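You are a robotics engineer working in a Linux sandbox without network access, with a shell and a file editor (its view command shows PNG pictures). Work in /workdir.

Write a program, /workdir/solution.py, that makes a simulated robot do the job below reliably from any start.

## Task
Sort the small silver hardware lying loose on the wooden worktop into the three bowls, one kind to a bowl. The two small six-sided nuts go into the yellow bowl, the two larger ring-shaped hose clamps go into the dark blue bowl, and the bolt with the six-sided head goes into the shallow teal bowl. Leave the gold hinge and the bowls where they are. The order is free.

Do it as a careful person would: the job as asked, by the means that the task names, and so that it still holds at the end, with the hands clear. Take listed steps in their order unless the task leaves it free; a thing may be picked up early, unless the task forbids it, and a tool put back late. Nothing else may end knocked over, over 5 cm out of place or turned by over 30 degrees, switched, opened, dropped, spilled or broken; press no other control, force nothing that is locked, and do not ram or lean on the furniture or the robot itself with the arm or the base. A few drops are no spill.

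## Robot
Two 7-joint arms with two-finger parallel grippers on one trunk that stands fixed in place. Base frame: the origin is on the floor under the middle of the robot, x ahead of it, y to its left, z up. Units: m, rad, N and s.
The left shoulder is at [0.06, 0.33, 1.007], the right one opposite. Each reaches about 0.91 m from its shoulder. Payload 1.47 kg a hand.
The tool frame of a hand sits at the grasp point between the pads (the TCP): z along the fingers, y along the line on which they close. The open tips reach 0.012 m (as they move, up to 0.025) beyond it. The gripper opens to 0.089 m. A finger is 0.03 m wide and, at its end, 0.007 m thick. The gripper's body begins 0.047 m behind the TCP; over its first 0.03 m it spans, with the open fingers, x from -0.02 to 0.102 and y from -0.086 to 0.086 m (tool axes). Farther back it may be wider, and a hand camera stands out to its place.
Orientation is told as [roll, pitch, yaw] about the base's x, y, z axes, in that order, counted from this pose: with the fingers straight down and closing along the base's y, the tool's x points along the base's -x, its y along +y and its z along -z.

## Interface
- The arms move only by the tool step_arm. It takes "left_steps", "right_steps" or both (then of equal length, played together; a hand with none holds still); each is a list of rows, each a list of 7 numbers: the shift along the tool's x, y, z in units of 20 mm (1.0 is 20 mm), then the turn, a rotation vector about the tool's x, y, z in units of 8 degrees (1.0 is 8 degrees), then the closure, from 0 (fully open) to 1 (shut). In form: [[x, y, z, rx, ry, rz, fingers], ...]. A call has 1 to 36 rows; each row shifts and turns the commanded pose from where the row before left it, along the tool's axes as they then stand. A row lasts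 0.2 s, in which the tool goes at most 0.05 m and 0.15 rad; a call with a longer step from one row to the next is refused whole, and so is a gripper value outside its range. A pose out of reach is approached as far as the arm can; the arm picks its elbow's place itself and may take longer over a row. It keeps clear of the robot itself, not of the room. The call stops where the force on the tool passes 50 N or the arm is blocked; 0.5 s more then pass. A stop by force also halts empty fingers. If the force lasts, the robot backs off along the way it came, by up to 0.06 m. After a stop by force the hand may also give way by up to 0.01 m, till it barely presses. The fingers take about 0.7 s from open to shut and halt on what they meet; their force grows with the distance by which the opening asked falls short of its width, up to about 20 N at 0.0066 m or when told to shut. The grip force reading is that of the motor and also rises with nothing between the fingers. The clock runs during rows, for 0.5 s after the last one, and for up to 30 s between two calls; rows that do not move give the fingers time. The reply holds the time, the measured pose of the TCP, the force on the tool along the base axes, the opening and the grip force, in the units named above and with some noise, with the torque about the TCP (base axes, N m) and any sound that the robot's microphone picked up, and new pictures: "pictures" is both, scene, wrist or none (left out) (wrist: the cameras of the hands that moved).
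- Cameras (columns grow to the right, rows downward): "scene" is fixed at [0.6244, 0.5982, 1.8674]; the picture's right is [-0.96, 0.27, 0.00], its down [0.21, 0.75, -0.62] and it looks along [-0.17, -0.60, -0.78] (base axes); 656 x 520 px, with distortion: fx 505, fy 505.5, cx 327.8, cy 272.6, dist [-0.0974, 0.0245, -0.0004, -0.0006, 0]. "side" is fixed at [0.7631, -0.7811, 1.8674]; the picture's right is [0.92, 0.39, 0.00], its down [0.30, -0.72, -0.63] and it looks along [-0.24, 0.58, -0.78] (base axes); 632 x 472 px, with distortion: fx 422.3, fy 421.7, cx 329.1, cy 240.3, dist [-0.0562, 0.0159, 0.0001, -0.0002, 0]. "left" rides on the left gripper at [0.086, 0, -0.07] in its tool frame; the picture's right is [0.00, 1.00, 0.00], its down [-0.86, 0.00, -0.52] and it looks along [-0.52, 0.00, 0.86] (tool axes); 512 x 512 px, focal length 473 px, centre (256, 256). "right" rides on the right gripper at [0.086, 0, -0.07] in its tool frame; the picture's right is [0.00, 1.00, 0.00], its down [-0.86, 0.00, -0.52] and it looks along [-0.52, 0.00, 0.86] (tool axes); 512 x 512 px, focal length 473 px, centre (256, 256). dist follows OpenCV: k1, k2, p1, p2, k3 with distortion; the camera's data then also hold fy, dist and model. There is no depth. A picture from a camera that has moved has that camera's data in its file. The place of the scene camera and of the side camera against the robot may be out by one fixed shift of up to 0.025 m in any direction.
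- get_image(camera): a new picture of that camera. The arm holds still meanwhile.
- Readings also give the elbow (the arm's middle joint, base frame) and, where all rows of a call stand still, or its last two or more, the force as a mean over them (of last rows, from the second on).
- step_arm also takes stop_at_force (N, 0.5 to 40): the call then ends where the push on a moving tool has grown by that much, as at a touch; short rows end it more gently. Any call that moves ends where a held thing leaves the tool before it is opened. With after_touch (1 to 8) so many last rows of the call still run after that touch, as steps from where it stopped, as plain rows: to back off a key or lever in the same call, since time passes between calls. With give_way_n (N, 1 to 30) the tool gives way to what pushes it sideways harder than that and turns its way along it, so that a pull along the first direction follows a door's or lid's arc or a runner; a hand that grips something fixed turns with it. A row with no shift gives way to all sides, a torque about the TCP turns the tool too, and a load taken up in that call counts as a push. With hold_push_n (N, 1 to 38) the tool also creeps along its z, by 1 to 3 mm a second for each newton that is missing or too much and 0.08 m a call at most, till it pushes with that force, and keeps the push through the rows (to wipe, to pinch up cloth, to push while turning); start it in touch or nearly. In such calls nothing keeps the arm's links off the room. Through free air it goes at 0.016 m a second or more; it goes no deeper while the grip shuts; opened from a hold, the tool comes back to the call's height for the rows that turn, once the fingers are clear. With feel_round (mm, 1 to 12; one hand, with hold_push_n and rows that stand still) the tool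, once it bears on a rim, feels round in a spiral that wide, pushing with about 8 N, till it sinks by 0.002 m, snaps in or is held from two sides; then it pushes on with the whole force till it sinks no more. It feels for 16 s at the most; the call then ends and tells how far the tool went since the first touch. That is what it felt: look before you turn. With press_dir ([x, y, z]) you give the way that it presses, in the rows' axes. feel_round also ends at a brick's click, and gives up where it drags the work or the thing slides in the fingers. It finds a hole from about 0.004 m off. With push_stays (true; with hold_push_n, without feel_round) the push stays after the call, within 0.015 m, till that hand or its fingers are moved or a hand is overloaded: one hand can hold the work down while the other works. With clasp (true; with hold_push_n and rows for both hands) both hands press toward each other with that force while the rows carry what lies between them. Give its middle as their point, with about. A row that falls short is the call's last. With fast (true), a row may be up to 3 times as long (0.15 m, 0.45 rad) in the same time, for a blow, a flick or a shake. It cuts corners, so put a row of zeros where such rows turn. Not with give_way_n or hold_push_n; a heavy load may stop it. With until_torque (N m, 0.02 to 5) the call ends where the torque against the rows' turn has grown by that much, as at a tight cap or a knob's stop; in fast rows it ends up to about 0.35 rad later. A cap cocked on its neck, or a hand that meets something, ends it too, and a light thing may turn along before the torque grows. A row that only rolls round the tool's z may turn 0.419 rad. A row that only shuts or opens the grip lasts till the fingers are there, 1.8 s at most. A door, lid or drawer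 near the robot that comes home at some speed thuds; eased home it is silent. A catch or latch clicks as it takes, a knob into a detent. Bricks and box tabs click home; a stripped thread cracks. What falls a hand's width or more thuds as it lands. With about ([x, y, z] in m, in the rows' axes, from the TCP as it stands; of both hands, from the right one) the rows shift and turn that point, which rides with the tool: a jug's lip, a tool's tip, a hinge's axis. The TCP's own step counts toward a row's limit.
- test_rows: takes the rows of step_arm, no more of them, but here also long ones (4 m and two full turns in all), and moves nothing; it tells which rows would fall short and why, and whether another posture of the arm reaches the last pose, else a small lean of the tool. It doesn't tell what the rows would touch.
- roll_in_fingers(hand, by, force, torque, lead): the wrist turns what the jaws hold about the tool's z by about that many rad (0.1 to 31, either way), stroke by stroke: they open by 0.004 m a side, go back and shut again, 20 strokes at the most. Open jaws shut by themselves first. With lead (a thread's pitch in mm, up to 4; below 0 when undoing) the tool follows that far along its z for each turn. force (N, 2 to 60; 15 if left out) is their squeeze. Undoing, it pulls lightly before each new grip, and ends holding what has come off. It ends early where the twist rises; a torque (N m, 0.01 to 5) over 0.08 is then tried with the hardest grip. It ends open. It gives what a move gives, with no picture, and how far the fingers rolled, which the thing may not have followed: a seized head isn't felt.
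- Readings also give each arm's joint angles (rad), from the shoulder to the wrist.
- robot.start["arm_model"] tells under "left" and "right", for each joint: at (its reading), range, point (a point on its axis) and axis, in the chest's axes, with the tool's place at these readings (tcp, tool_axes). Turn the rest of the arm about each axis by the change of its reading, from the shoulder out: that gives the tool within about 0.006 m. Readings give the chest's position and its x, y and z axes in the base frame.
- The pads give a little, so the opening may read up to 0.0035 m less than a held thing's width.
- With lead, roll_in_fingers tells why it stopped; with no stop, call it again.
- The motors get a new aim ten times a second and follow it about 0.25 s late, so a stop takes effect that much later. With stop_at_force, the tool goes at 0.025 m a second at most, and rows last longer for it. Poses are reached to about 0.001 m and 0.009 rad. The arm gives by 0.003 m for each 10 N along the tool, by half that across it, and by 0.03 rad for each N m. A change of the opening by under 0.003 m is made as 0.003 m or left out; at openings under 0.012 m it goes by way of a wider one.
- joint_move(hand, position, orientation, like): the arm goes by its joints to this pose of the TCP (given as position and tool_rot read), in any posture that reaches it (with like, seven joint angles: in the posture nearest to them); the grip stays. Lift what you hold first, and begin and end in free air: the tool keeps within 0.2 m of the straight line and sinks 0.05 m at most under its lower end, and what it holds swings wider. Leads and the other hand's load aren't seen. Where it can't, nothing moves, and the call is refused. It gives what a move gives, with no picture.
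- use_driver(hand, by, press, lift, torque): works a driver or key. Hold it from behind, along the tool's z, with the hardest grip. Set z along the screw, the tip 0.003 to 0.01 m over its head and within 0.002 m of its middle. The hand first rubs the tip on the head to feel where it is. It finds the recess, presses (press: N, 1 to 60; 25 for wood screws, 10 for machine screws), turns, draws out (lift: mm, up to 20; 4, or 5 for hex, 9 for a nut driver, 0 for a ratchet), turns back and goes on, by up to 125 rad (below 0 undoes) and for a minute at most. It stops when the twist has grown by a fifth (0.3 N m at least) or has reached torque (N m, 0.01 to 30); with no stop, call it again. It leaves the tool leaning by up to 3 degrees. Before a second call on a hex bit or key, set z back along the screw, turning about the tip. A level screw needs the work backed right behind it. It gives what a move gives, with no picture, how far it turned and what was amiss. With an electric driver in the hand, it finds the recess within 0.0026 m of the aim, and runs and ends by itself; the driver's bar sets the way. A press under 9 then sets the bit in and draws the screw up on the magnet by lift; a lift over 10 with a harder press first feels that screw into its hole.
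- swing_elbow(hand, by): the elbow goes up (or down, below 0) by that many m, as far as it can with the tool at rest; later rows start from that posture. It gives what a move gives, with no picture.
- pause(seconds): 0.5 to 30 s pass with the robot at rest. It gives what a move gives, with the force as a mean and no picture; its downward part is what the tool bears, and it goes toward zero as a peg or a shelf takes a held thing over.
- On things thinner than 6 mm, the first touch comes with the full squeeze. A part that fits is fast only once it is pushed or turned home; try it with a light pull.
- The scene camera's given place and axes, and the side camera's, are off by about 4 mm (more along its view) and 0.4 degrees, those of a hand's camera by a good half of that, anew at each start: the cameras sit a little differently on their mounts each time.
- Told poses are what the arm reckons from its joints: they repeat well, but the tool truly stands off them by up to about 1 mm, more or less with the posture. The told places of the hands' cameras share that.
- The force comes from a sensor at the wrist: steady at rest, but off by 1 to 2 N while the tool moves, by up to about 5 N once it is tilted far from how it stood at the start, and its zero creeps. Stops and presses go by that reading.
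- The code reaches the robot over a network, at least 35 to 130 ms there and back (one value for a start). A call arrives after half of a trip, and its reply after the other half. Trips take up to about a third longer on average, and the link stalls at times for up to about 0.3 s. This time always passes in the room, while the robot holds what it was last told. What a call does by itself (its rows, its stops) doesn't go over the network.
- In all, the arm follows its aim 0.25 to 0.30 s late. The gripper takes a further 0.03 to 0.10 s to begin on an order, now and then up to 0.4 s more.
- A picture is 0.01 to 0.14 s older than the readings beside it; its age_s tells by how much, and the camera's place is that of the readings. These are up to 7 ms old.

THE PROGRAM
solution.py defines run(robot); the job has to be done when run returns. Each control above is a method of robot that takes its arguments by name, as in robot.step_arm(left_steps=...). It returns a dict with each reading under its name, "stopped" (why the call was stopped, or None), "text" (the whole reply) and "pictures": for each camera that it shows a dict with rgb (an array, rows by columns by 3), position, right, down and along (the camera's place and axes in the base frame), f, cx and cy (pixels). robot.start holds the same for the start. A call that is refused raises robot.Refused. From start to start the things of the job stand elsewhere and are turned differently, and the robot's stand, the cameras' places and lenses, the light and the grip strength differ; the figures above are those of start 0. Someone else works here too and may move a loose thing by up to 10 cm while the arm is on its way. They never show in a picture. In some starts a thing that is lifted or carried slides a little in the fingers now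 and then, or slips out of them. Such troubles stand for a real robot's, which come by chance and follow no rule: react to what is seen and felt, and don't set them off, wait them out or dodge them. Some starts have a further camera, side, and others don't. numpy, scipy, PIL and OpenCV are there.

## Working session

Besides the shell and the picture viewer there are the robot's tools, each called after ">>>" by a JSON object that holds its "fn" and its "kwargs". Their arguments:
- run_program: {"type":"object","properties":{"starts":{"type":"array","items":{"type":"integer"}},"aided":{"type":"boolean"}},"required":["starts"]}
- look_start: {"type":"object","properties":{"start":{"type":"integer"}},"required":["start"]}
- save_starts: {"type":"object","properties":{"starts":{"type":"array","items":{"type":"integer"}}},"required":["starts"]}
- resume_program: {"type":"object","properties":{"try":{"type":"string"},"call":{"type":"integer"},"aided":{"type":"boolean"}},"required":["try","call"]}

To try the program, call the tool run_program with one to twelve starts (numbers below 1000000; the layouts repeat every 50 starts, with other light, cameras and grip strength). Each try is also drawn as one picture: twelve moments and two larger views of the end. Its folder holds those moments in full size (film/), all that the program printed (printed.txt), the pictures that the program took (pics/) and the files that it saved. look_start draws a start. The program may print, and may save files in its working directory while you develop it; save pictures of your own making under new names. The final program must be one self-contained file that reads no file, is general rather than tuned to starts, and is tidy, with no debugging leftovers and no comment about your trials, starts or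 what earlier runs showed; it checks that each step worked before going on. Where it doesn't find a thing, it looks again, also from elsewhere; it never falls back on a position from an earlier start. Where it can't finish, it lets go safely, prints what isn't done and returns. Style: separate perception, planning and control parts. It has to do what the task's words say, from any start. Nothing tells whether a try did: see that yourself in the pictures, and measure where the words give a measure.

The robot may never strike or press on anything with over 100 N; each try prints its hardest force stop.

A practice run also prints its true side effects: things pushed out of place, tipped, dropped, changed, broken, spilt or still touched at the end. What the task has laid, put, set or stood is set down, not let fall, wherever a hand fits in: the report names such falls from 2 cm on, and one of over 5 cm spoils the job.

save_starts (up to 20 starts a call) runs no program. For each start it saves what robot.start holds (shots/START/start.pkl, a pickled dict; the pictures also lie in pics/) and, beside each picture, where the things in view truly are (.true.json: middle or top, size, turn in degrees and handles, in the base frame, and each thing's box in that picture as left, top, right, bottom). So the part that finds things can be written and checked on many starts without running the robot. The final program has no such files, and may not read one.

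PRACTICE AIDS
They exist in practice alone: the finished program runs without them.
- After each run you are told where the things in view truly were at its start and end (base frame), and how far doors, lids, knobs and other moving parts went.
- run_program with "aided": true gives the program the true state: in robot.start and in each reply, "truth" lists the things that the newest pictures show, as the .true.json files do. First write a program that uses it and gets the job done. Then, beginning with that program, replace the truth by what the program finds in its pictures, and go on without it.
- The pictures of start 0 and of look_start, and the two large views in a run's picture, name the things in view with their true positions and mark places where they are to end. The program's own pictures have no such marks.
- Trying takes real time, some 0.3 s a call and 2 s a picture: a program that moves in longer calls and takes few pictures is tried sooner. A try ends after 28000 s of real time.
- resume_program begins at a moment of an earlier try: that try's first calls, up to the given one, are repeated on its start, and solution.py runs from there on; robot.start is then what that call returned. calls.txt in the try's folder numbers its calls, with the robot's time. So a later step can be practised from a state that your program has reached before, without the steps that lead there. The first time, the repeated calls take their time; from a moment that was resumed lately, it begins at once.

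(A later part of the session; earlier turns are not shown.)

>>> {"fn": "run_program", "kwargs": {"starts": [10,11,12,13,14,15,16,17,18,19], "aided": true}}

```text
start 10: the program ran to its end; ended at 75 s after 52 calls; force stops 0; side effects: none; picture: runs/005_start10/film.png
truly, at the start (base frame, m): hex nut middle [0.677, 0.331, 0.945], turned 102.0 degrees; dog bowl middle [0.53, 0.104, 0.975], turned 0.0 degrees; hex nut middle [0.575, -0.317, 0.945], turned -52.0 degrees; hose clamp middle [0.681, 0.188, 0.946], turned -117.0 degrees; dog bowl middle [0.53, -0.116, 0.975], turned -90.0 degrees; hose clamp middle [0.752, -0.356, 0.946], turned -165.0 degrees; hex bolt middle [0.773, -0.218, 0.949], turned 166.0 degrees; water pan middle [0.76, -0.006, 0.968], turned -90.0 degrees
truly, at the end (base frame, m): hex nut middle [0.677, 0.331, 0.945], turned 102.0 degrees; dog bowl middle [0.53, 0.104, 0.975], turned 0.0 degrees; hex nut middle [0.575, -0.317, 0.945], turned -52.0 degrees; hose clamp middle [0.681, 0.188, 0.946], turned -117.0 degrees; dog bowl middle [0.53, -0.116, 0.975], turned -90.0 degrees; hose clamp middle [0.752, -0.356, 0.946], turned -165.0 degrees; hex bolt middle [0.773, -0.218, 0.949], turned 166.0 degrees; water pan middle [0.76, -0.006, 0.968], turned -90.0 degrees; line spool middle [0.71, -0.49, 0.951], turned -90.0 degrees
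 0.0004  0.     -0.0001] 0.003 q [-0.173, 0.398, 0.644, 1.045, -0.248, 1.705, 0.159] el [0.215, 0.3249, 1.2611] F [0.1, 0.0, 0.0] w 0.0888 None
left t 47.7 n 10 err [ 0.0003 -0.0002  0.0018] 0.007 q [-0.702, -0.34, 0.182, 1.573, 0.08, 1.606, -0.072] el [0.0288, 0.291, 1.3001] F [-0.2, 0.0, 0.1] w 0.0888 None
right t 50.4 n 6 err [-0.0007 -0.0018  0.0014] 0.009 q [1.311, -0.826, -0.799, 2.044, -0.831, 1.3, 0.602] el [0.0471, -0.5239, 1.2329] F [-0.3, -0.1, 0.0] w 0.0888 None
right t 52.4 n 3 err [ 0.0001  0.0009 -0.0001] 0.003 q [1.349, -0.801, -0.997, 2.201, -0.953, 1.068, 0.665] el [0.0611, -0.5261, 1.2311] F [-0.4, -0.2, 0.1] w 0.0888 None
right t 54.9 n 9 err [-0.0001 -0.0007 -0.0002] 0.009 q [2.009, -0.737, -1.478, 1.607, -0.737, 1.606, -0.244] el [0.189, -0.4829, 1.2269] F [-0.2, 0.0, 0.4] w 0.0488 None
right t 57.2 n 4 err [ 0.0001 -0.0001 -0.0006] 0.003 q [1.817, -0.649, -1.183, 1.517, -0.621, 1.845, -0.257] el [0.147, -0.4749, 1.252] F [0.2, -0.2, 0.0] w 0.0888 None
right t 59.9 n 10 err [-0.0003  0.0001  0.0001] 0.008 q [2.033, -0.595, -1.606, 1.435, -0.792, 1.208, 0.414] el [0.1812, -0.4549, 1.2492] F [-0.4, -0.3, 0.5] w 0.0888 None
right t 61.9 n 3 err [ 0.0006  0.0004 -0.0001] 0.004 q [2.103, -0.7, -1.73, 1.545, -0.927, 1.038, 0.508] el [0.2041, -0.472, 1.226] F [-0.1, -0.1, 0.0] w 0.0888 None
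right t 63.0 n 2 err [-0.     -0.0005  0.0011] 0.007 q [2.381, -0.805, -1.868, 1.215, -0.864, 1.368, 0.398] el [0.255, -0.446, 1.1989] F [0.2, -0.4, 0.1] w 0.0488 None
right t 64.6 n 4 err [ 0.0011 -0.0003 -0.001 ] 0.008 q [2.222, -0.618, -1.7, 1.201, -0.719, 1.557, 0.361] el [0.2079, -0.4379, 1.2419] F [0.5, -0.5, -0.4] w 0.0888 None
right t 66.8 n 4 err [ 0.0001 -0.0009 -0.0005] 0.003 q [2.269, -0.614, -1.644, 1.435, -0.852, 1.122, 0.452] el [0.211, -0.4281, 1.2441] F [-0.3, 0.0, 0.2] w 0.0888 None
right t 68.8 n 3 err [-0.0007  0.0006  0.0014] 0.002 q [2.337, -0.707, -1.778, 1.525, -0.965, 0.963, 0.522] el [0.2348, -0.4381, 1.223] F [-0.2, -0.2, 0.2] w 0.0888 None
right t 70.0 n 2 err [ 0.0001  0.0002 -0.0012] 0.008 q [2.55, -0.803, -1.878, 1.271, -0.906, 1.234, 0.415] el [0.272, -0.412, 1.199] F [0.2, 0.5, 0.2] w 0.0488 None
right t 72.3 n 4 err [0.0011 0.0004 0.    ] 0.007 q [2.37, -0.604, -1.677, 1.295, -0.749, 1.393, 0.398] el [0.2189, -0.412, 1.2449] F [-0.2, 0.0, 0.2] w 0.0888 None
right t 75.0 n 10 err [-0.0012  0.0016  0.0011] 0.006 q [1.115, -0.719, -0.74, 1.522, -0.73, 1.873, 0.572] el [0.0201, -0.493, 1.2531] F [0.1, 0.0, 0.1] w 0.0888 None

start 11: the program ran to its end; ended at 66 s after 52 calls; force stops 0; side effects: none; picture: runs/005_start11/film.png
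truly, at the start (base frame, m): hex nut middle [0.488, 0.208, 0.945], turned 99.0 degrees; dog bowl middle [0.53, 0.06, 0.975], turned 0.0 degrees; hex nut middle [0.71, -0.213, 0.945], turned -58.0 degrees; hose clamp middle [0.549, 0.315, 0.946], turned 82.0 degrees; dog bowl middle [0.487, -0.168, 0.975], turned -86.0 degrees; hose clamp middle [0.766, -0.378, 0.946], turned 4.0 degrees; hex bolt middle [0.75, -0.307, 0.949], turned -85.0 degrees; water pan middle [0.76, -0.05, 0.968], turned -90.0 degrees
truly, at the end (base frame, m): hex nut middle [0.488, 0.208, 0.945], turned 99.0 degrees; dog bowl middle [0.53, 0.06, 0.975], turned 0.0 degrees; hex nut middle [0.71, -0.213, 0.945], turned -58.0 degrees; hose clamp middle [0.549, 0.315, 0.946], turned 82.0 degrees; dog bowl middle [0.487, -0.168, 0.975], turned -86.0 degrees; hose clamp middle [0.766, -0.378, 0.946], turned 4.0 degrees; hex bolt middle [0.75, -0.307, 0.949], turned -85.0 degrees; water pan middle [0.76, -0.05, 0.968], turned -90.0 degrees
9.4 n 4 err [-0.      0.0007  0.0005] 0.005 q [-0.532, -0.176, 0.49, 1.648, 0.087, 1.649, 0.55] el [0.0681, 0.306, 1.3043] F [0.2, 0.2, -0.4] w 0.0887 None
left t 41.2 n 6 err [ 0.0016 -0.0002  0.0006] 0.01 q [-0.684, -0.337, 0.173, 1.573, 0.07, 1.604, -0.058] el [0.0291, 0.293, 1.3012] F [0.0, 0.3, 0.1] w 0.0887 None
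right t 44.7 n 10 err [-0.     -0.0016  0.0004] 0.006 q [0.688, 0.047, -0.517, 1.63, 0.023, 0.97, -0.005] el [0.122, -0.3122, 1.298] F [-0.1, -0.1, 0.0] w 0.0887 None
right t 46.7 n 3 err [ 0.0006  0.0008 -0.0002] 0.006 q [0.641, 0.166, -0.497, 1.752, 0.131, 0.747, -0.087] el [0.1501, -0.2941, 1.2879] F [-0.2, -0.1, -0.1] w 0.0887 None
right t 48.2 n 3 err [-0.0003 -0.     -0.0003] 0.004 q [0.524, 0.548, -0.532, 1.162, 0.284, 1.354, -0.14] el [0.239, -0.257, 1.2339] F [0.0, 0.0, 0.0] w 0.0488 None
right t 49.8 n 4 err [-0.0004  0.0006 -0.0007] 0.003 q [0.593, 0.332, -0.541, 1.141, 0.183, 1.564, -0.075] el [0.19, -0.275, 1.2692] F [-0.3, 0.2, -0.8] w 0.0887 None
right t 51.5 n 5 err [ 0.0004 -0.0015  0.0008] 0.001 q [0.457, 0.23, -0.623, 1.447, 0.19, 0.99, -0.113] el [0.1712, -0.3101, 1.2831] F [-0.2, -0.2, 0.1] w 0.0887 None
right t 52.9 n 3 err [-0.      0.0004  0.    ] 0.002 q [0.468, 0.347, -0.641, 1.566, 0.307, 0.784, -0.183] el [0.1979, -0.2951, 1.2679] F [-0.5, 0.3, 0.2] w 0.0887 None
right t 54.2 n 2 err [ 0.0003  0.0002 -0.0001] 0.006 q [0.351, 0.529, -0.604, 1.274, 0.346, 1.119, -0.18] el [0.2439, -0.294, 1.2379] F [-0.4, -0.2, 0.0] w 0.0488 None
right t 55.7 n 4 err [-0.001   0.0003  0.    ] 0.008 q [0.438, 0.272, -0.642, 1.304, 0.192, 1.304, -0.108] el [0.1811, -0.308, 1.2779] F [-0.2, -0.1, 0.0] w 0.0887 None
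right t 57.7 n 3 err [ 0.0001 -0.0013  0.0006] 0.011 q [0.543, 0.175, -0.581, 1.494, 0.148, 1.002, -0.091] el [0.1559, -0.306, 1.2879] F [-0.6, -0.1, 0.2] w 0.0887 None
right t 59.8 n 3 err [ 0.0007  0.0008 -0.0005] 0.004 q [0.557, 0.295, -0.607, 1.604, 0.246, 0.798, -0.147] el [0.183, -0.2889, 1.275] F [-0.4, 0.2, 0.0] w 0.0887 None
right t 60.9 n 2 err [-0.0007 -0.0002  0.001 ] 0.007 q [0.422, 0.527, -0.567, 1.237, 0.309, 1.203, -0.155] el [0.241, -0.28, 1.2379] F [-0.2, -0.1, 0.2] w 0.0488 None
right t 62.5 n 4 err [ 0.0002 -0.0001 -0.0011] 0.003 q [0.494, 0.291, -0.59, 1.243, 0.185, 1.403, -0.098] el [0.1851, -0.296, 1.2752] F [-0.1, 0.1, -0.2] w 0.0887 None
right t 65.7 n 9 err [-0.0003 -0.0004 -0.0008] 0.007 q [0.44, -0.442, -0.559, 1.58, -0.323, 1.642, 0.265] el [-0.005, -0.392, 1.291] F [-0.4, 0.1, 0.0] w 0.0887 None

start 12: the program ran to its end; ended at 71 s after 52 calls; force stops 0; side effects: none; picture: runs/005_start12/film.png
truly, at the start (base frame, m): hex nut middle [0.704, 0.433, 0.945], turned -133.0 degrees; dog bowl middle [0.504, 0.417, 0.975], turned 74.0 degrees; hex nut middle [0.579, -0.205, 0.945], turned 107.0 degrees; hose clamp middle [0.7, 0.319, 0.946], turned -58.0 degrees; dog bowl middle [0.465, -0.068, 0.975], turned -90.0 degrees; hose clamp middle [0.684, -0.192, 0.946], turned -59.0 degrees; hex bolt middle [0.809, -0.224, 0.949], turned 80.0 degrees; water pan middle [0.712, 0.028, 0.968], turned -86.0 degrees
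truly, at the end (base frame, m): hex nut middle [0.704, 0.433, 0.945], turned -133.0 degrees; dog bowl middle [0.504, 0.417, 0.975], turned 74.0 degrees; hex nut middle [0.579, -0.205, 0.945], turned 107.0 degrees; hose clamp middle [0.7, 0.319, 0.946], turned -58.0 degrees; dog bowl middle [0.465, -0.068, 0.975], turned -90.0 degrees; hose clamp middle [0.684, -0.192, 0.946], turned -59.0 degrees; hex bolt middle [0.809, -0.224, 0.949], turned 80.0 degrees; water pan middle [0.712, 0.028, 0.968], turned -86.0 degrees; line spool middle [0.71, -0.39, 0.951], turned -90.0 degrees
3 n 4 err [-0.0002 -0.0004 -0.0009] 0.003 q [-0.175, 0.335, 0.278, 1.08, -0.096, 1.663, 0.052] el [0.2051, 0.3408, 1.2669] F [0.1, 0.0, 0.1] w 0.0889 None
left t 42.7 n 8 err [-0.0009 -0.0015 -0.0003] 0.006 q [-0.431, -0.344, -0.003, 1.592, -0.005, 1.592, 0.01] el [0.0151, 0.3098, 1.3009] F [0.5, -0.3, 0.3] w 0.0889 None
right t 46.0 n 9 err [ 0.0001 -0.0012 -0.0001] 0.008 q [0.531, -0.393, -0.222, 2.051, -0.141, 0.984, 0.122] el [0.0099, -0.373, 1.2971] F [0.5, -1.2, 0.5] w 0.0889 None
right t 48.0 n 3 err [0.0004 0.0007 0.0009] 0.005 q [0.522, -0.291, -0.26, 2.217, -0.12, 0.705, 0.086] el [0.0359, -0.359, 1.302] F [0.7, -1.1, 0.8] w 0.0889 None
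right t 51.2 n 12 err [-0.0001 -0.0002  0.0006] 0.003 q [0.529, 0.201, -0.335, 1.567, 0.068, 1.388, -1.21] el [0.1609, -0.2912, 1.2839] F [-0.6, 0.0, -0.2] w 0.0488 None
right t 52.7 n 4 err [-0.0008  0.0011 -0.0017] 0.005 q [0.567, 0.009, -0.291, 1.48, -0.002, 1.653, -1.124] el [0.1128, -0.3141, 1.2999] F [-0.2, 0.1, -0.4] w 0.0889 None
right t 56.0 n 13 err [ 0.0009 -0.001   0.001 ] 0.003 q [0.515, -0.026, -0.281, 1.705, -0.017, 0.963, 0.023] el [0.1041, -0.322, 1.3008] F [0.3, -1.0, 0.6] w 0.0889 None
right t 57.2 n 3 err [-0.0003 -0.0004 -0.0003] 0.002 q [0.49, 0.073, -0.283, 1.843, 0.033, 0.728, -0.021] el [0.1302, -0.3091, 1.295] F [1.1, -1.4, 0.8] w 0.0889 None
right t 58.9 n 4 err [0.0001 0.0005 0.    ] 0.005 q [0.389, 0.536, -0.267, 1.107, 0.136, 1.442, -0.068] el [0.244, -0.2698, 1.2329] F [0.4, -0.4, -0.3] w 0.0488 None
right t 60.4 n 4 err [-0.0003  0.0003 -0.0007] 0.005 q [0.431, 0.34, -0.262, 1.072, 0.086, 1.669, -0.019] el [0.1979, -0.282, 1.266] F [-0.1, -0.6, -0.6] w 0.0889 None
right t 62.2 n 5 err [ 0.0002 -0.0007 -0.0002] 0.007 q [0.396, 0.202, -0.283, 1.539, 0.089, 0.733, -0.045] el [0.1652, -0.302, 1.2841] F [1.1, -0.8, 0.8] w 0.0889 None
right t 63.6 n 3 err [0.0001 0.0003 0.0002] 0.004 q [0.361, 0.328, -0.251, 1.632, 0.152, 0.517, -0.093] el [0.1981, -0.292, 1.268] F [1.0, -1.3, 1.0] w 0.0889 None
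right t 65.0 n 2 err [-0.0001  0.0004  0.0005] 0.007 q [0.332, 0.459, -0.248, 1.393, 0.15, 0.808, -0.082] el [0.23, -0.2851, 1.2471] F [0.8, -0.9, 0.5] w 0.0488 None
right t 67.4 n 4 err [ 0.0009 -0.0003 -0.0012] 0.003 q [0.377, 0.215, -0.258, 1.417, 0.066, 1.028, -0.023] el [0.1689, -0.301, 1.2819] F [0.7, -1.0, 0.7] w 0.0889 None
right t 70.8 n 10 err [ 0.0005 -0.0001  0.0018] 0.003 q [0.208, -0.382, -0.431, 1.569, -0.22, 1.625, 0.175] el [0.001, -0.3649, 1.2971] F [0.8, 0.2, 0.0] w 0.0889 None

start 13: the program ran to its end; ended at 69 s after 52 calls; force stops 0; side effects: none; picture: runs/005_start13/film.png
truly, at the start (base frame, m): hex nut middle [0.481, 0.564, 0.945], turned -94.0 degrees; dog bowl middle [0.53, 0.156, 0.975], turned 0.0 degrees; hex nut middle [0.76, -0.256, 0.945], turned 90.0 degrees; hose clamp middle [0.711, 0.346, 0.946], turned -38.0 degrees; dog bowl middle [0.464, -0.121, 0.975], turned -3.0 degrees; hose clamp middle [0.761, -0.17, 0.946], turned -60.0 degrees; hex bolt middle [0.865, -0.28, 0.949], turned -135.0 degrees; water pan middle [0.76, 0.046, 0.968], turned -90.0 degrees
truly, at the end (base frame, m): hex nut middle [0.481, 0.564, 0.945], turned -94.0 degrees; dog bowl middle [0.53, 0.156, 0.975], turned 0.0 degrees; hex nut middle [0.76, -0.256, 0.945], turned 90.0 degrees; hose clamp middle [0.711, 0.346, 0.946], turned -38.0 degrees; dog bowl middle [0.464, -0.121, 0.975], turned -3.0 degrees; hose clamp middle [0.761, -0.17, 0.946], turned -60.0 degrees; hex bolt middle [0.865, -0.28, 0.949], turned -135.0 degrees; water pan middle [0.76, 0.046, 0.968], turned -90.0 degrees; line spool middle [0.71, -0.49, 0.951], turned -90.0 degrees
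 t 43.3 n 4 err [ 0.0005 -0.0002 -0.0006] 0.004 q [-0.311, 0.332, 0.398, 1.112, -0.138, 1.611, 0.075] el [0.2, 0.3542, 1.268] F [0.0, 0.1, -0.1] w 0.0887 None
left t 45.7 n 8 err [-0.0004  0.0007 -0.0001] 0.006 q [-0.578, -0.344, 0.089, 1.59, 0.051, 1.59, -0.042] el [0.0209, 0.2989, 1.2999] F [-0.1, 0.5, -0.1] w 0.0887 None
right t 49.4 n 10 err [ 0.0008 -0.0028 -0.0005] 0.005 q [0.942, 0.328, -1.037, 1.431, 0.384, 1.042, -0.211] el [0.167, -0.2599, 1.2761] F [1.1, -1.2, -0.1] w 0.0887 None
right t 50.8 n 3 err [-0.0004  0.0002 -0.0002] 0.003 q [0.878, 0.447, -0.969, 1.545, 0.522, 0.857, -0.298] el [0.1909, -0.2389, 1.258] F [1.3, -1.1, -0.1] w 0.0887 None
right t 52.2 n 2 err [-0.     -0.0001  0.0001] 0.004 q [0.691, 0.611, -0.888, 1.264, 0.543, 1.18, -0.274] el [0.237, -0.2367, 1.2279] F [0.7, -0.6, -0.1] w 0.0487 None
right t 53.8 n 4 err [-0.0001  0.0007 -0.0011] 0.003 q [0.88, 0.372, -1.019, 1.281, 0.372, 1.356, -0.19] el [0.1791, -0.2571, 1.27] F [0.9, -0.7, -0.1] w 0.0887 None
right t 55.2 n 3 err [-0.0002  0.0003  0.0009] 0.004 q [1.038, 0.305, -0.974, 1.459, 0.347, 0.962, -0.18] el [0.1559, -0.252, 1.2769] F [1.3, -1.1, 0.3] w 0.0887 None
right t 56.7 n 3 err [0.0004 0.0004 0.    ] 0.003 q [0.962, 0.435, -0.909, 1.566, 0.515, 0.777, -0.302] el [0.1812, -0.2278, 1.259] F [1.1, -0.7, 0.2] w 0.0887 None
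right t 58.0 n 2 err [ 0.0001 -0.001  -0.0001] 0.008 q [0.803, 0.586, -0.848, 1.307, 0.527, 1.082, -0.274] el [0.2209, -0.2202, 1.2318] F [0.7, -0.8, 0.3] w 0.0487 None
right t 59.5 n 4 err [ 0.0003 -0.      0.0002] 0.006 q [0.99, 0.351, -0.969, 1.306, 0.346, 1.276, -0.157] el [0.167, -0.2459, 1.272] F [0.6, -0.4, -0.3] w 0.0887 None
right t 61.6 n 5 err [0.0006 0.0001 0.    ] 0.005 q [0.845, 0.353, -0.916, 1.578, 0.527, 0.527, -0.326] el [0.1782, -0.2601, 1.2708] F [1.5, -1.8, -0.2] w 0.0887 None
right t 62.8 n 3 err [-0.0001  0.      0.0004] 0.006 q [0.684, 0.503, -0.724, 1.62, 0.789, 0.347, -0.531] el [0.218, -0.2459, 1.245] F [1.5, -1.7, 0.2] w 0.0887 None
right t 64.2 n 2 err [ 0.0003  0.0006 -0.0005] 0.006 q [0.634, 0.621, -0.78, 1.4, 0.67, 0.654, -0.372] el [0.244, -0.2411, 1.2241] F [1.2, -1.5, 0.0] w 0.0487 None
right t 65.8 n 4 err [-0.0007  0.0003  0.0003] 0.008 q [0.901, 0.328, -0.998, 1.518, 0.426, 0.78, -0.232] el [0.1701, -0.2621, 1.2749] F [0.9, -1.3, -0.2] w 0.0887 None
right t 68.5 n 10 err [ 0.001  -0.0016  0.001 ] 0.004 q [0.77, -0.543, -0.7, 1.55, -0.497, 1.719, 0.389] el [0.0001, -0.436, 1.2789] F [0.6, -0.7, -0.5] w 0.0887 None

start 14: the program ran to its end; ended at 72 s after 52 calls; force stops 0; side effects: none; picture: runs/005_start14/film.png
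truly, at the start (base frame, m): hex nut middle [0.666, 0.56, 0.945], turned 115.0 degrees; dog bowl middle [0.508, 0.202, 0.975], turned -5.0 degrees; hex nut middle [0.664, -0.351, 0.945], turned -141.0 degrees; hose clamp middle [0.504, 0.505, 0.946], turned -7.0 degrees; dog bowl middle [0.467, -0.089, 0.975], turned 1.0 degrees; hose clamp middle [0.471, -0.33, 0.946], turned 10.0 degrees; hex bolt middle [0.717, -0.385, 0.949], turned -136.0 degrees; water pan middle [0.76, 0.066, 0.968], turned -90.0 degrees
truly, at the end (base frame, m): hex nut middle [0.666, 0.56, 0.945], turned 115.0 degrees; dog bowl middle [0.508, 0.202, 0.975], turned -5.0 degrees; hex nut middle [0.664, -0.351, 0.945], turned -141.0 degrees; hose clamp middle [0.504, 0.505, 0.946], turned -7.0 degrees; dog bowl middle [0.467, -0.089, 0.975], turned 1.0 degrees; hose clamp middle [0.471, -0.33, 0.946], turned 10.0 degrees; hex bolt middle [0.717, -0.385, 0.949], turned -136.0 degrees; water pan middle [0.76, 0.066, 0.968], turned -90.0 degrees; line spool middle [0.71, -0.49, 0.951], turned -90.0 degrees
n 4 err [-0.0008 -0.0008 -0.0015] 0.007 q [-0.08, -0.192, -0.305, 1.684, -0.056, 1.637, -0.07] el [0.0521, 0.3449, 1.3039] F [0.0, 0.0, 0.1] w 0.0887 None
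left t 41.3 n 4 err [ 0.0004 -0.0012  0.0009] 0.009 q [-0.093, -0.351, -0.23, 1.581, -0.122, 1.602, 0.096] el [0.0058, 0.337, 1.3001] F [0.0, -0.2, 0.0] w 0.0887 None
right t 44.2 n 7 err [-0.0004 -0.0029 -0.0004] 0.007 q [1.129, -0.316, -0.995, 1.831, -0.391, 1.004, 0.26] el [0.0729, -0.4059, 1.2941] F [-0.4, 0.0, 0.0] w 0.0887 None
right t 45.4 n 3 err [-0.0005 -0.0009  0.0008] 0.003 q [1.26, -0.147, -1.241, 1.972, -0.229, 0.726, 0.154] el [0.0992, -0.3699, 1.2989] F [-0.1, -0.5, 0.1] w 0.0887 None
right t 49.5 n 12 err [ 0.0007  0.0023 -0.0003] 0.006 q [0.588, 0.689, -1.066, 1.138, 0.592, 1.611, 0.778] el [0.2569, -0.2541, 1.2171] F [-0.2, 0.1, 0.2] w 0.0488 None
right t 51.0 n 4 err [0.0002 0.0001 0.0004] 0.004 q [0.703, 0.496, -1.185, 1.091, 0.475, 1.82, 0.801] el [0.2111, -0.266, 1.255] F [-0.1, 0.3, -0.5] w 0.0887 None
right t 54.1 n 12 err [-0.0005  0.0006  0.0002] 0.006 q [1.059, -1.04, -0.504, 2.272, -0.754, 1.429, 0.648] el [-0.0302, -0.5421, 1.1952] F [-0.5, 0.0, 0.0] w 0.0887 None
right t 55.3 n 3 err [-0.0002  0.0001  0.0004] 0.007 q [1.054, -1.051, -0.686, 2.466, -0.892, 1.211, 0.7] el [-0.027, -0.5501, 1.188] F [-0.5, 0.1, 0.2] w 0.0887 None
right t 58.7 n 13 err [ 0.0004 -0.0003  0.0002] 0.004 q [1.609, -0.899, -1.075, 1.979, -0.761, 1.665, -0.597] el [0.114, -0.542, 1.2091] F [-0.6, 0.1, 0.0] w 0.0488 None
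right t 61.0 n 4 err [-0.0005  0.0002 -0.0015] 0.005 q [1.51, -0.874, -0.78, 1.834, -0.621, 1.939, -0.569] el [0.0839, -0.533, 1.224] F [-0.3, 0.1, 0.0] w 0.0887 None
right t 64.6 n 14 err [0.0006 0.0013 0.0008] 0.008 q [1.761, -0.531, -1.457, 1.59, -0.719, 1.147, 0.412] el [0.138, -0.4611, 1.2628] F [-0.3, 0.2, -0.6] w 0.0887 None
right t 66.6 n 3 err [-0.0005  0.0003  0.0009] 0.002 q [1.88, -0.6, -1.635, 1.698, -0.84, 0.976, 0.499] el [0.161, -0.474, 1.247] F [-0.1, 0.2, 0.3] w 0.0887 None
right t 68.0 n 3 err [ 0.0003 -0.0002 -0.0005] 0.005 q [2.414, -0.798, -1.934, 1.11, -0.785, 1.525, 0.356] el [0.2591, -0.441, 1.1978] F [-0.3, 0.0, 0.1] w 0.0488 None
right t 69.5 n 4 err [-0.0004 -0.0003 -0.0004] 0.006 q [2.241, -0.597, -1.773, 1.121, -0.651, 1.695, 0.325] el [0.2079, -0.434, 1.2427] F [0.0, -0.4, 0.1] w 0.0887 None
right t 72.3 n 7 err [0.0017 0.0012 0.    ] 0.007 q [0.991, -0.646, -0.74, 1.538, -0.644, 1.801, 0.499] el [0.0101, -0.471, 1.2641] F [-0.4, 0.1, 0.2] w 0.0887 None

start 15: the program ran to its end; ended at 70 s after 52 calls; force stops 0; side effects: none; picture: runs/005_start15/film.png
truly, at the start (base frame, m): hex nut middle [0.547, 0.459, 0.945], turned 123.0 degrees; dog bowl middle [0.53, 0.246, 0.975], turned 0.0 degrees; hex nut middle [0.545, -0.322, 0.945], turned -2.0 degrees; hose clamp middle [0.751, 0.556, 0.946], turned -128.0 degrees; dog bowl middle [0.487, -0.159, 0.975], turned -151.0 degrees; hose clamp middle [0.698, -0.106, 0.946], turned -5.0 degrees; hex bolt middle [0.922, -0.23, 0.949], turned -72.0 degrees; water pan middle [0.76, 0.136, 0.968], turned -90.0 degrees
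truly, at the end (base frame, m): hex nut middle [0.547, 0.459, 0.945], turned 123.0 degrees; dog bowl middle [0.53, 0.246, 0.975], turned 0.0 degrees; hex nut middle [0.545, -0.322, 0.945], turned -2.0 degrees; hose clamp middle [0.751, 0.556, 0.946], turned -128.0 degrees; dog bowl middle [0.487, -0.159, 0.975], turned -151.0 degrees; hose clamp middle [0.698, -0.106, 0.946], turned -5.0 degrees; hex bolt middle [0.922, -0.23, 0.949], turned -72.0 degrees; water pan middle [0.76, 0.136, 0.968], turned -90.0 degrees; line spool middle [0.71, -0.49, 0.951], turned -90.0 degrees
0.9 n 4 err [-0.0006  0.0006 -0.001 ] 0.002 q [-0.169, 0.236, -0.227, 1.335, 0.082, 1.194, -0.08] el [0.174, 0.3619, 1.2801] F [0.3, 0.3, -0.4] w 0.0887 None
left t 43.1 n 7 err [-0.0012  0.0006  0.0004] 0.012 q [-0.164, -0.356, -0.192, 1.593, -0.087, 1.588, 0.066] el [0.005, 0.3312, 1.3] F [0.1, -0.3, 0.2] w 0.0887 None
right t 45.7 n 6 err [ 0.0004 -0.001   0.0008] 0.005 q [0.948, -0.731, -0.607, 2.143, -0.609, 1.178, 0.475] el [-0.011, -0.4799, 1.254] F [-0.5, 0.1, 0.4] w 0.0887 None
right t 46.9 n 3 err [-0.0006 -0.001  -0.0003] 0.004 q [0.953, -0.663, -0.757, 2.327, -0.688, 0.899, 0.503] el [0.0018, -0.473, 1.2612] F [-0.6, -0.2, 0.5] w 0.0887 None
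right t 49.2 n 7 err [ 0.0004  0.0013 -0.0001] 0.002 q [1.197, 0.051, -1.204, 1.782, 0.047, 1.34, 0.407] el [0.1177, -0.3171, 1.299] F [0.1, 0.6, 0.2] w 0.0487 None
right t 51.5 n 4 err [ 0.0004  0.0005 -0.0002] 0.005 q [1.194, -0.325, -0.934, 1.655, -0.264, 1.682, 0.681] el [0.0761, -0.405, 1.2951] F [-0.1, 0.2, 0.3] w 0.0887 None
right t 54.9 n 10 err [-0.0006 -0.0007  0.0005] 0.003 q [1.3, 0.194, -1.059, 1.548, 0.229, 1.004, -0.122] el [0.1259, -0.2639, 1.29] F [-0.1, 0.0, 0.4] w 0.0887 None
right t 56.9 n 3 err [ 0.0003  0.001  -0.0003] 0.003 q [1.201, 0.337, -1.0, 1.667, 0.415, 0.81, -0.251] el [0.1459, -0.231, 1.274] F [-0.7, 0.1, 0.3] w 0.0887 None
right t 58.4 n 3 err [ 0.0002  0.0004 -0.0003] 0.004 q [0.878, 0.623, -0.86, 1.189, 0.511, 1.326, -0.251] el [0.2182, -0.202, 1.2249] F [-0.3, 0.2, 0.3] w 0.0487 None
right t 59.9 n 4 err [-0.0007 -0.0007 -0.0009] 0.004 q [1.051, 0.408, -0.962, 1.175, 0.365, 1.513, -0.157] el [0.1691, -0.2261, 1.2639] F [-0.1, 0.0, -0.4] w 0.0887 None
right t 62.1 n 7 err [0.0001 0.0005 0.0004] 0.005 q [0.75, 0.515, -0.819, 1.412, 0.737, 0.459, -0.433] el [0.2149, -0.2379, 1.2441] F [-0.6, -0.4, 0.2] w 0.0887 None
right t 63.3 n 3 err [ 0.0004 -0.0007  0.0023] 0.005 q [0.613, 0.672, -0.625, 1.419, 0.953, 0.276, -0.639] el [0.2541, -0.231, 1.21] F [-0.9, -0.1, 1.2] w 0.0887 None
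right t 64.9 n 1 err [-0.0002  0.0005 -0.0019] 0.003 q [0.611, 0.712, -0.672, 1.351, 0.89, 0.384, -0.545] el [0.2611, -0.229, 1.2018] F [-0.9, 0.0, 0.4] w 0.0487 None
right t 66.4 n 4 err [-0.0007 -0.0003 -0.0012] 0.003 q [0.904, 0.422, -0.942, 1.541, 0.66, 0.494, -0.393] el [0.1849, -0.24, 1.2621] F [-1.4, -0.2, 0.4] w 0.0887 None
right t 69.6 n 12 err [-0.0004  0.0006  0.0006] 0.003 q [0.813, -0.567, -0.703, 1.553, -0.525, 1.735, 0.421] el [0.0002, -0.443, 1.2761] F [-0.6, 0.1, 0.5] w 0.0887 None

start 16: the program ran to its end; ended at 70 s after 52 calls; force stops 0; side effects: none; picture: runs/005_start16/film.png
truly, at the start (base frame, m): hex nut middle [0.752, 0.484, 0.945], turned 5.0 degrees; dog bowl middle [0.63, 0.106, 0.975], turned 0.0 degrees; hex nut middle [0.535, -0.444, 0.945], turned 137.0 degrees; hose clamp middle [0.57, 0.248, 0.946], turned -99.0 degrees; dog bowl middle [0.592, -0.207, 0.975], turned 66.0 degrees; hose clamp middle [0.768, -0.398, 0.946], turned 170.0 degrees; hex bolt middle [0.907, -0.198, 0.949], turned 80.0 degrees; water pan middle [0.86, -0.004, 0.968], turned -90.0 degrees
truly, at the end (base frame, m): hex nut middle [0.752, 0.484, 0.945], turned 5.0 degrees; dog bowl middle [0.63, 0.106, 0.975], turned 0.0 degrees; hex nut middle [0.535, -0.444, 0.945], turned 137.0 degrees; hose clamp middle [0.57, 0.248, 0.946], turned -99.0 degrees; dog bowl middle [0.592, -0.207, 0.975], turned 66.0 degrees; hose clamp middle [0.768, -0.398, 0.946], turned 170.0 degrees; hex bolt middle [0.907, -0.198, 0.949], turned 80.0 degrees; water pan middle [0.86, -0.004, 0.968], turned -90.0 degrees
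87 None
left t 41.5 n 4 err [-0.0008  0.0015 -0.0004] 0.006 q [-0.351, -0.073, 0.499, 1.559, 0.04, 1.642, 1.201] el [0.0919, 0.315, 1.303] F [0.4, 0.0, 0.0] w 0.0887 None
left t 44.1 n 8 err [ 0.0015 -0.0003  0.001 ] 0.005 q [-0.508, -0.33, 0.049, 1.574, 0.021, 1.6, -0.019] el [0.0208, 0.306, 1.3011] F [0.7, -0.4, 0.2] w 0.0887 None
right t 46.4 n 4 err [-0.0008 -0.0017 -0.0002] 0.004 q [0.476, -0.642, -0.508, 2.152, -0.454, 1.096, 0.33] el [-0.0521, -0.416, 1.2691] F [0.3, 0.3, 0.2] w 0.0887 None
right t 48.5 n 3 err [0.0005 0.0004 0.0006] 0.005 q [0.494, -0.552, -0.614, 2.33, -0.501, 0.812, 0.374] el [-0.029, -0.4121, 1.2789] F [0.0, 0.2, 0.2] w 0.0887 None
right t 50.7 n 6 err [-0.0005  0.0002 -0.0002] 0.006 q [0.696, 0.051, -0.953, 1.768, 0.037, 1.346, -0.333] el [0.1219, -0.334, 1.298] F [-0.1, 0.2, 0.0] w 0.0487 None
right t 52.3 n 4 err [-0.0007 -0.0003 -0.0004] 0.006 q [0.752, -0.255, -0.859, 1.646, -0.187, 1.66, -0.175] el [0.0579, -0.387, 1.2988] F [0.0, 0.0, 0.3] w 0.0887 None
right t 55.2 n 7 err [ 0.0002 -0.0008 -0.0004] 0.007 q [0.66, 0.29, -0.92, 1.45, 0.318, 0.991, -0.185] el [0.176, -0.2927, 1.279] F [0.2, -0.1, 0.0] w 0.0887 None
right t 57.3 n 3 err [ 0.0006  0.0002 -0.0004] 0.003 q [0.585, 0.4, -0.829, 1.564, 0.436, 0.789, -0.257] el [0.204, -0.281, 1.2631] F [0.1, 0.1, 0.4] w 0.0887 None
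right t 58.6 n 2 err [-0.0006 -0.0002  0.0007] 0.002 q [0.431, 0.569, -0.773, 1.283, 0.466, 1.122, -0.236] el [0.247, -0.284, 1.2338] F [0.0, 0.1, 0.1] w 0.0487 None
right t 60.2 n 4 err [ 0.0002 -0.0002 -0.0006] 0.002 q [0.576, 0.326, -0.888, 1.3, 0.311, 1.306, -0.178] el [0.1871, -0.2959, 1.2741] F [0.1, 0.3, -0.3] w 0.0887 None
right t 62.6 n 7 err [ 0.0002  0.0005 -0.0001] 0.006 q [0.721, 0.426, -0.675, 1.489, 0.546, 0.387, -0.34] el [0.201, -0.25, 1.2569] F [0.3, 0.0, 0.8] w 0.0887 None
right t 64.1 n 3 err [-0.0001  0.0005 -0.001 ] 0.004 q [0.536, 0.581, -0.431, 1.511, 0.735, 0.182, -0.531] el [0.2439, -0.246, 1.2259] F [0.1, 0.8, -0.2] w 0.0887 None
right t 65.7 n 1 err [-0.0004  0.0002  0.0005] 0.006 q [0.553, 0.635, -0.518, 1.391, 0.651, 0.37, -0.407] el [0.2531, -0.241, 1.216] F [0.2, 0.0, -0.1] w 0.0487 None
right t 67.3 n 4 err [-0.0002 -0.0007 -0.0008] 0.003 q [0.808, 0.337, -0.749, 1.557, 0.422, 0.497, -0.248] el [0.1779, -0.258, 1.2709] F [-0.2, 0.9, -0.3] w 0.0887 None
right t 70.4 n 12 err [-0.0001  0.0009 -0.002 ] 0.005 q [0.661, -0.515, -0.654, 1.578, -0.442, 1.682, 0.356] el [-0.0059, -0.422, 1.2822] F [0.4, 0.9, 0.2] w 0.0887 None

start 17: the program ran to its end; ended at 69 s after 52 calls; force stops 0; side effects: none; picture: runs/005_start17/film.png
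truly, at the start (base frame, m): hex nut middle [0.717, 0.273, 0.945], turned -58.0 degrees; dog bowl middle [0.576, 0.18, 0.975], turned 0.0 degrees; hex nut middle [0.555, -0.404, 0.945], turned -90.0 degrees; hose clamp middle [0.557, 0.349, 0.946], turned -158.0 degrees; dog bowl middle [0.576, -0.04, 0.975], turned -90.0 degrees; hose clamp middle [0.926, -0.287, 0.946], turned 4.0 degrees; hex bolt middle [0.802, -0.119, 0.949], turned 18.0 degrees; water pan middle [0.806, 0.07, 0.968], turned -90.0 degrees
truly, at the end (base frame, m): hex nut middle [0.717, 0.273, 0.945], turned -58.0 degrees; dog bowl middle [0.576, 0.18, 0.975], turned 0.0 degrees; hex nut middle [0.555, -0.404, 0.945], turned -90.0 degrees; hose clamp middle [0.557, 0.349, 0.946], turned -158.0 degrees; dog bowl middle [0.576, -0.04, 0.975], turned -90.0 degrees; hose clamp middle [0.926, -0.287, 0.946], turned 4.0 degrees; hex bolt middle [0.802, -0.119, 0.949], turned 18.0 degrees; water pan middle [0.806, 0.07, 0.968], turned -90.0 degrees
e
left t 41.0 n 4 err [ 0.0009 -0.0002 -0.0012] 0.006 q [-0.571, -0.134, 0.471, 1.618, 0.063, 1.649, 0.019] el [0.0788, 0.314, 1.3039] F [0.2, -0.1, -0.3] w 0.0888 None
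left t 42.6 n 5 err [-0.0009  0.0002  0.001 ] 0.006 q [-0.754, -0.354, 0.211, 1.587, 0.103, 1.595, -0.084] el [0.029, 0.2852, 1.3] F [0.8, -0.3, -0.5] w 0.0888 None
right t 44.5 n 5 err [ 0.0003  0.0004 -0.0007] 0.005 q [0.866, -0.716, -0.679, 2.107, -0.653, 1.18, 0.48] el [-0.0201, -0.474, 1.2548] F [0.4, 0.4, -0.4] w 0.0888 None
right t 45.7 n 3 err [-0.0003 -0.0003  0.0014] 0.003 q [0.888, -0.646, -0.84, 2.272, -0.721, 0.911, 0.524] el [-0.0031, -0.4699, 1.2619] F [0.5, 0.1, 0.2] w 0.0888 None
right t 48.0 n 7 err [ 0.0005  0.0001 -0.0009] 0.003 q [1.068, 0.274, -1.375, 1.71, 0.272, 1.384, 0.141] el [0.148, -0.2769, 1.286] F [0.4, -0.7, 0.0] w 0.0489 None
right t 49.6 n 4 err [-0.0007 -0.0005  0.0006] 0.003 q [1.614, 0.326, -2.051, 1.599, 0.29, 1.689, 0.07] el [0.1029, -0.257, 1.2921] F [-0.1, 0.0, 0.3] w 0.0888 None
right t 53.2 n 11 err [-0.0006 -0.0001 -0.0001] 0.004 q [0.726, 0.534, -0.885, 1.414, 0.798, 0.48, -0.469] el [0.2201, -0.2421, 1.2421] F [0.5, 0.3, -0.9] w 0.0888 None
right t 55.2 n 3 err [0.0005 0.0011 0.0011] 0.008 q [0.59, 0.695, -0.688, 1.417, 1.061, 0.3, -0.709] el [0.2599, -0.2361, 1.2061] F [0.5, 0.3, -0.6] w 0.0888 None
right t 56.9 n 1 err [-0.      0.0003 -0.0003] 0.007 q [0.599, 0.74, -0.759, 1.346, 0.97, 0.414, -0.571] el [0.267, -0.2329, 1.1979] F [0.3, 0.2, -0.6] w 0.0489 None
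right t 58.5 n 4 err [-0.0003 -0.0004  0.    ] 0.005 q [0.855, 0.438, -0.983, 1.532, 0.705, 0.518, -0.428] el [0.192, -0.245, 1.2599] F [0.5, 0.3, -0.4] w 0.0888 None
right t 61.0 n 5 err [ 0.0003 -0.0006 -0.0015] 0.008 q [1.189, 0.37, -1.086, 1.548, 0.522, 0.709, -0.298] el [0.1509, -0.2279, 1.271] F [0.2, 0.1, -0.6] w 0.0888 None
right t 63.0 n 3 err [-0.0004  0.0005 -0.    ] 0.006 q [1.016, 0.487, -0.89, 1.614, 0.703, 0.538, -0.436] el [0.1818, -0.21, 1.2499] F [0.4, 0.2, -0.5] w 0.0888 None
right t 64.3 n 2 err [ 0.0004  0.0006 -0.0003] 0.006 q [0.894, 0.62, -0.873, 1.368, 0.644, 0.848, -0.337] el [0.215, -0.201, 1.2258] F [0.3, -0.1, -0.6] w 0.0489 None
right t 65.8 n 4 err [-0.0007 -0.0004  0.0003] 0.003 q [1.161, 0.354, -1.065, 1.438, 0.41, 0.99, -0.199] el [0.152, -0.2331, 1.2729] F [0.7, 0.3, -0.1] w 0.0888 None
right t 68.9 n 12 err [-0.0011  0.0013 -0.0017] 0.004 q [0.93, -0.634, -0.723, 1.56, -0.609, 1.773, 0.485] el [0.0031, -0.4641, 1.266] F [0.5, 0.3, -0.8] w 0.0888 None

start 18: the program ran to its end; ended at 73 s after 52 calls; force stops 0; side effects: none; picture: runs/005_start18/film.png
truly, at the start (base frame, m): hex nut middle [0.499, 0.22, 0.945], turned 49.0 degrees; dog bowl middle [0.481, 0.08, 0.975], turned 0.0 degrees; hex nut middle [0.501, -0.449, 0.945], turned -174.0 degrees; hose clamp middle [0.486, 0.333, 0.946], turned 96.0 degrees; dog bowl middle [0.481, -0.14, 0.975], turned -90.0 degrees; hose clamp middle [0.587, -0.373, 0.946], turned -168.0 degrees; hex bolt middle [0.637, -0.486, 0.949], turned 104.0 degrees; water pan middle [0.711, -0.03, 0.968], turned -90.0 degrees
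truly, at the end (base frame, m): hex nut middle [0.499, 0.22, 0.945], turned 49.0 degrees; dog bowl middle [0.481, 0.08, 0.975], turned 0.0 degrees; hex nut middle [0.501, -0.449, 0.945], turned -174.0 degrees; hose clamp middle [0.486, 0.333, 0.946], turned 96.0 degrees; dog bowl middle [0.481, -0.14, 0.975], turned -90.0 degrees; hose clamp middle [0.587, -0.373, 0.946], turned -168.0 degrees; hex bolt middle [0.637, -0.486, 0.949], turned 104.0 degrees; water pan middle [0.711, -0.03, 0.968], turned -90.0 degrees
r [-0.0005 -0.0003 -0.0006] 0.005 q [-0.456, -0.391, 0.328, 1.847, 0.124, 1.667, -0.977] el [0.0078, 0.2859, 1.2971] F [0.1, -0.3, -0.1] w 0.0888 None
left t 46.3 n 12 err [ 0.0006 -0.0003  0.0012] 0.006 q [-0.757, -0.342, 0.22, 1.573, 0.096, 1.607, -0.079] el [0.0311, 0.2868, 1.3002] F [0.1, -0.2, 0.2] w 0.0888 None
right t 48.5 n 4 err [-0.0004 -0.0012  0.0006] 0.006 q [0.881, -0.949, -0.639, 2.175, -0.806, 1.375, 0.621] el [-0.052, -0.5148, 1.2119] F [0.2, -0.2, 0.5] w 0.0888 None
right t 49.8 n 3 err [-0.0005 -0.0003 -0.0002] 0.005 q [0.892, -0.937, -0.813, 2.365, -0.941, 1.14, 0.702] el [-0.0447, -0.5209, 1.2101] F [0.0, -0.1, 0.4] w 0.0888 None
right t 52.4 n 8 err [ 0.0001 -0.0001 -0.0004] 0.006 q [1.274, -0.456, -1.283, 1.869, -0.438, 1.422, 0.909] el [0.0741, -0.4551, 1.2769] F [0.0, 0.1, -0.1] w 0.0489 None
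right t 54.1 n 4 err [0.0007 0.0001 0.0005] 0.005 q [1.054, -0.562, -0.923, 1.716, -0.447, 1.768, 0.944] el [0.0319, -0.463, 1.272] F [-0.4, 0.5, -0.2] w 0.0888 None
right t 56.6 n 9 err [-0.0006  0.001  -0.0007] 0.011 q [1.189, -0.761, -0.831, 2.021, -0.799, 1.248, 0.56] el [0.0301, -0.508, 1.2441] F [0.0, -0.2, 0.3] w 0.0888 None
right t 57.8 n 3 err [-0.0001  0.0002 -0.0001] 0.004 q [1.239, -0.724, -1.028, 2.166, -0.897, 1.011, 0.628] el [0.0461, -0.5089, 1.245] F [0.1, 0.1, 0.3] w 0.0888 None
right t 61.2 n 13 err [ 0.0001 -0.0007 -0.0004] 0.005 q [2.032, -0.422, -1.861, 1.58, -0.408, 1.447, 1.482] el [0.164, -0.4269, 1.268] F [0.1, 0.6, 0.2] w 0.0489 None
right t 62.8 n 4 err [0.0009 0.0005 0.    ] 0.005 q [1.459, -0.171, -1.405, 1.501, -0.168, 1.663, 1.319] el [0.107, -0.3771, 1.2968] F [0.1, 0.2, 0.2] w 0.0888 None
right t 65.7 n 11 err [-0.0001  0.0003  0.    ] 0.009 q [1.26, -0.63, -1.115, 1.803, -0.785, 1.196, 0.487] el [0.0581, -0.4908, 1.2569] F [0.1, 0.7, 1.0] w 0.0888 None
right t 66.9 n 3 err [-0.0001  0.0002  0.0001] 0.001 q [1.36, -0.618, -1.323, 1.936, -0.866, 0.972, 0.56] el [0.0759, -0.4961, 1.2531] F [0.7, -0.3, 0.4] w 0.0888 None
right t 69.3 n 7 err [-0.0004 -0.0004 -0.0006] 0.005 q [2.155, -0.796, -1.824, 1.164, -0.764, 1.682, 0.003] el [0.2231, -0.4841, 1.2021] F [0.0, -0.1, 0.2] w 0.0489 None
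right t 71.0 n 4 err [0.0006 0.0001 0.0008] 0.004 q [2.018, -0.618, -1.689, 1.098, -0.653, 1.885, -0.051] el [0.182, -0.4651, 1.242] F [0.4, 0.1, 0.0] w 0.0888 None
right t 73.1 n 7 err [-0.0013  0.0004 -0.0007] 0.008 q [0.918, -0.628, -0.721, 1.559, -0.6, 1.768, 0.48] el [0.0022, -0.462, 1.2669] F [0.4, -0.4, 0.5] w 0.0888 None

start 19: the program ran to its end; ended at 64 s after 52 calls; force stops 0; side effects: none; picture: runs/005_start19/film.png
truly, at the start (base frame, m): hex nut middle [0.459, 0.436, 0.945], turned -129.0 degrees; dog bowl middle [0.53, 0.238, 0.975], turned 0.0 degrees; hex nut middle [0.506, -0.224, 0.945], turned 37.0 degrees; hose clamp middle [0.742, 0.315, 0.946], turned 179.0 degrees; dog bowl middle [0.514, -0.006, 0.975], turned 6.0 degrees; hose clamp middle [0.695, -0.363, 0.946], turned 84.0 degrees; hex bolt middle [0.589, -0.148, 0.949], turned -165.0 degrees; water pan middle [0.76, 0.128, 0.968], turned -90.0 degrees
truly, at the end (base frame, m): hex nut middle [0.459, 0.436, 0.945], turned -129.0 degrees; dog bowl middle [0.53, 0.238, 0.975], turned 0.0 degrees; hex nut middle [0.506, -0.224, 0.945], turned 37.0 degrees; hose clamp middle [0.742, 0.315, 0.946], turned 179.0 degrees; dog bowl middle [0.514, -0.006, 0.975], turned 6.0 degrees; hose clamp middle [0.695, -0.363, 0.946], turned 84.0 degrees; hex bolt middle [0.589, -0.148, 0.949], turned -165.0 degrees; water pan middle [0.76, 0.128, 0.968], turned -90.0 degrees; line spool middle [0.71, -0.59, 0.951], turned -90.0 degrees
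 n 4 err [-0.0002 -0.0002 -0.0001] 0.006 q [-0.267, 0.278, 0.379, 1.218, -0.117, 1.44, 0.073] el [0.188, 0.3451, 1.275] F [0.1, -0.3, -0.3] w 0.0888 None
left t 39.6 n 8 err [ 0.0003 -0.0013  0.0006] 0.002 q [-0.525, -0.34, 0.059, 1.585, 0.028, 1.595, -0.021] el [0.0202, 0.303, 1.301] F [0.5, -0.9, 0.0] w 0.0888 None
right t 41.8 n 8 err [-0.0006  0.     -0.0004] 0.006 q [0.517, -0.649, -0.175, 2.234, -0.19, 1.061, 0.171] el [-0.054, -0.405, 1.272] F [-0.1, -0.8, 0.5] w 0.0888 None
right t 42.9 n 3 err [ 0.0002 -0.0006 -0.0008] 0.007 q [0.501, -0.567, -0.23, 2.436, -0.204, 0.763, 0.147] el [-0.0351, -0.3961, 1.281] F [-0.2, -0.6, 0.8] w 0.0888 None
right t 44.4 n 4 err [0.0001 0.0002 0.0009] 0.008 q [0.545, -0.075, -0.302, 1.88, -0.017, 1.333, 0.052] el [0.0921, -0.3289, 1.3028] F [-0.4, 0.6, 0.4] w 0.0488 None
right t 45.8 n 4 err [-0.0007 -0.0001 -0.0007] 0.004 q [0.557, -0.26, -0.227, 1.749, -0.059, 1.644, 0.127] el [0.0439, -0.354, 1.3031] F [-0.2, 0.2, -0.3] w 0.0888 None
right t 48.0 n 7 err [ 0.0002 -0.0002  0.0006] 0.003 q [0.379, -0.047, -0.421, 1.724, -0.026, 0.96, 0.012] el [0.0998, -0.3369, 1.3019] F [-0.2, -1.2, 0.1] w 0.0888 None
right t 49.1 n 3 err [ 0.0001 -0.0001  0.0005] 0.003 q [0.358, 0.066, -0.421, 1.855, 0.042, 0.724, -0.03] el [0.1311, -0.3269, 1.2961] F [-0.5, -0.8, 0.4] w 0.0888 None
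right t 50.7 n 4 err [ 0.0004  0.0007 -0.0002] 0.004 q [0.237, 0.576, -0.473, 1.079, 0.255, 1.485, -0.119] el [0.259, -0.3061, 1.2271] F [0.1, 0.2, -0.1] w 0.0488 None
right t 52.3 n 4 err [-0.001  -0.0001 -0.0004] 0.006 q [0.271, 0.365, -0.485, 1.058, 0.18, 1.702, -0.099] el [0.209, -0.3139, 1.264] F [-0.1, 0.1, 0.6] w 0.0888 None
right t 54.9 n 6 err [ 0.0009 -0.0008 -0.0003] 0.005 q [0.621, -0.3, -0.227, 1.976, -0.11, 0.963, 0.094] el [0.036, -0.362, 1.3019] F [0.3, -0.8, 0.7] w 0.0888 None
right t 56.8 n 3 err [0.0001 0.0002 0.0004] 0.008 q [0.606, -0.206, -0.255, 2.133, -0.087, 0.702, 0.061] el [0.0591, -0.3471, 1.3039] F [0.0, -0.5, 0.6] w 0.0888 None
right t 60.0 n 12 err [-0.0002 -0.0001  0.0001] 0.007 q [0.546, 0.297, -0.264, 1.435, 0.075, 1.422, 1.101] el [0.1821, -0.272, 1.272] F [-0.1, 0.3, 0.5] w 0.0488 None
right t 61.5 n 4 err [-0.0008  0.0002 -0.0006] 0.005 q [0.59, 0.112, -0.234, 1.356, 0.024, 1.674, 1.168] el [0.1361, -0.294, 1.2931] F [0.1, 0.2, -0.7] w 0.0888 None
right t 64.1 n 10 err [0.0003 0.     0.0005] 0.005 q [0.483, -0.449, -0.581, 1.569, -0.342, 1.653, 0.272] el [-0.0042, -0.3959, 1.2898] F [-0.2, -0.2, 0.2] w 0.0888 None
```

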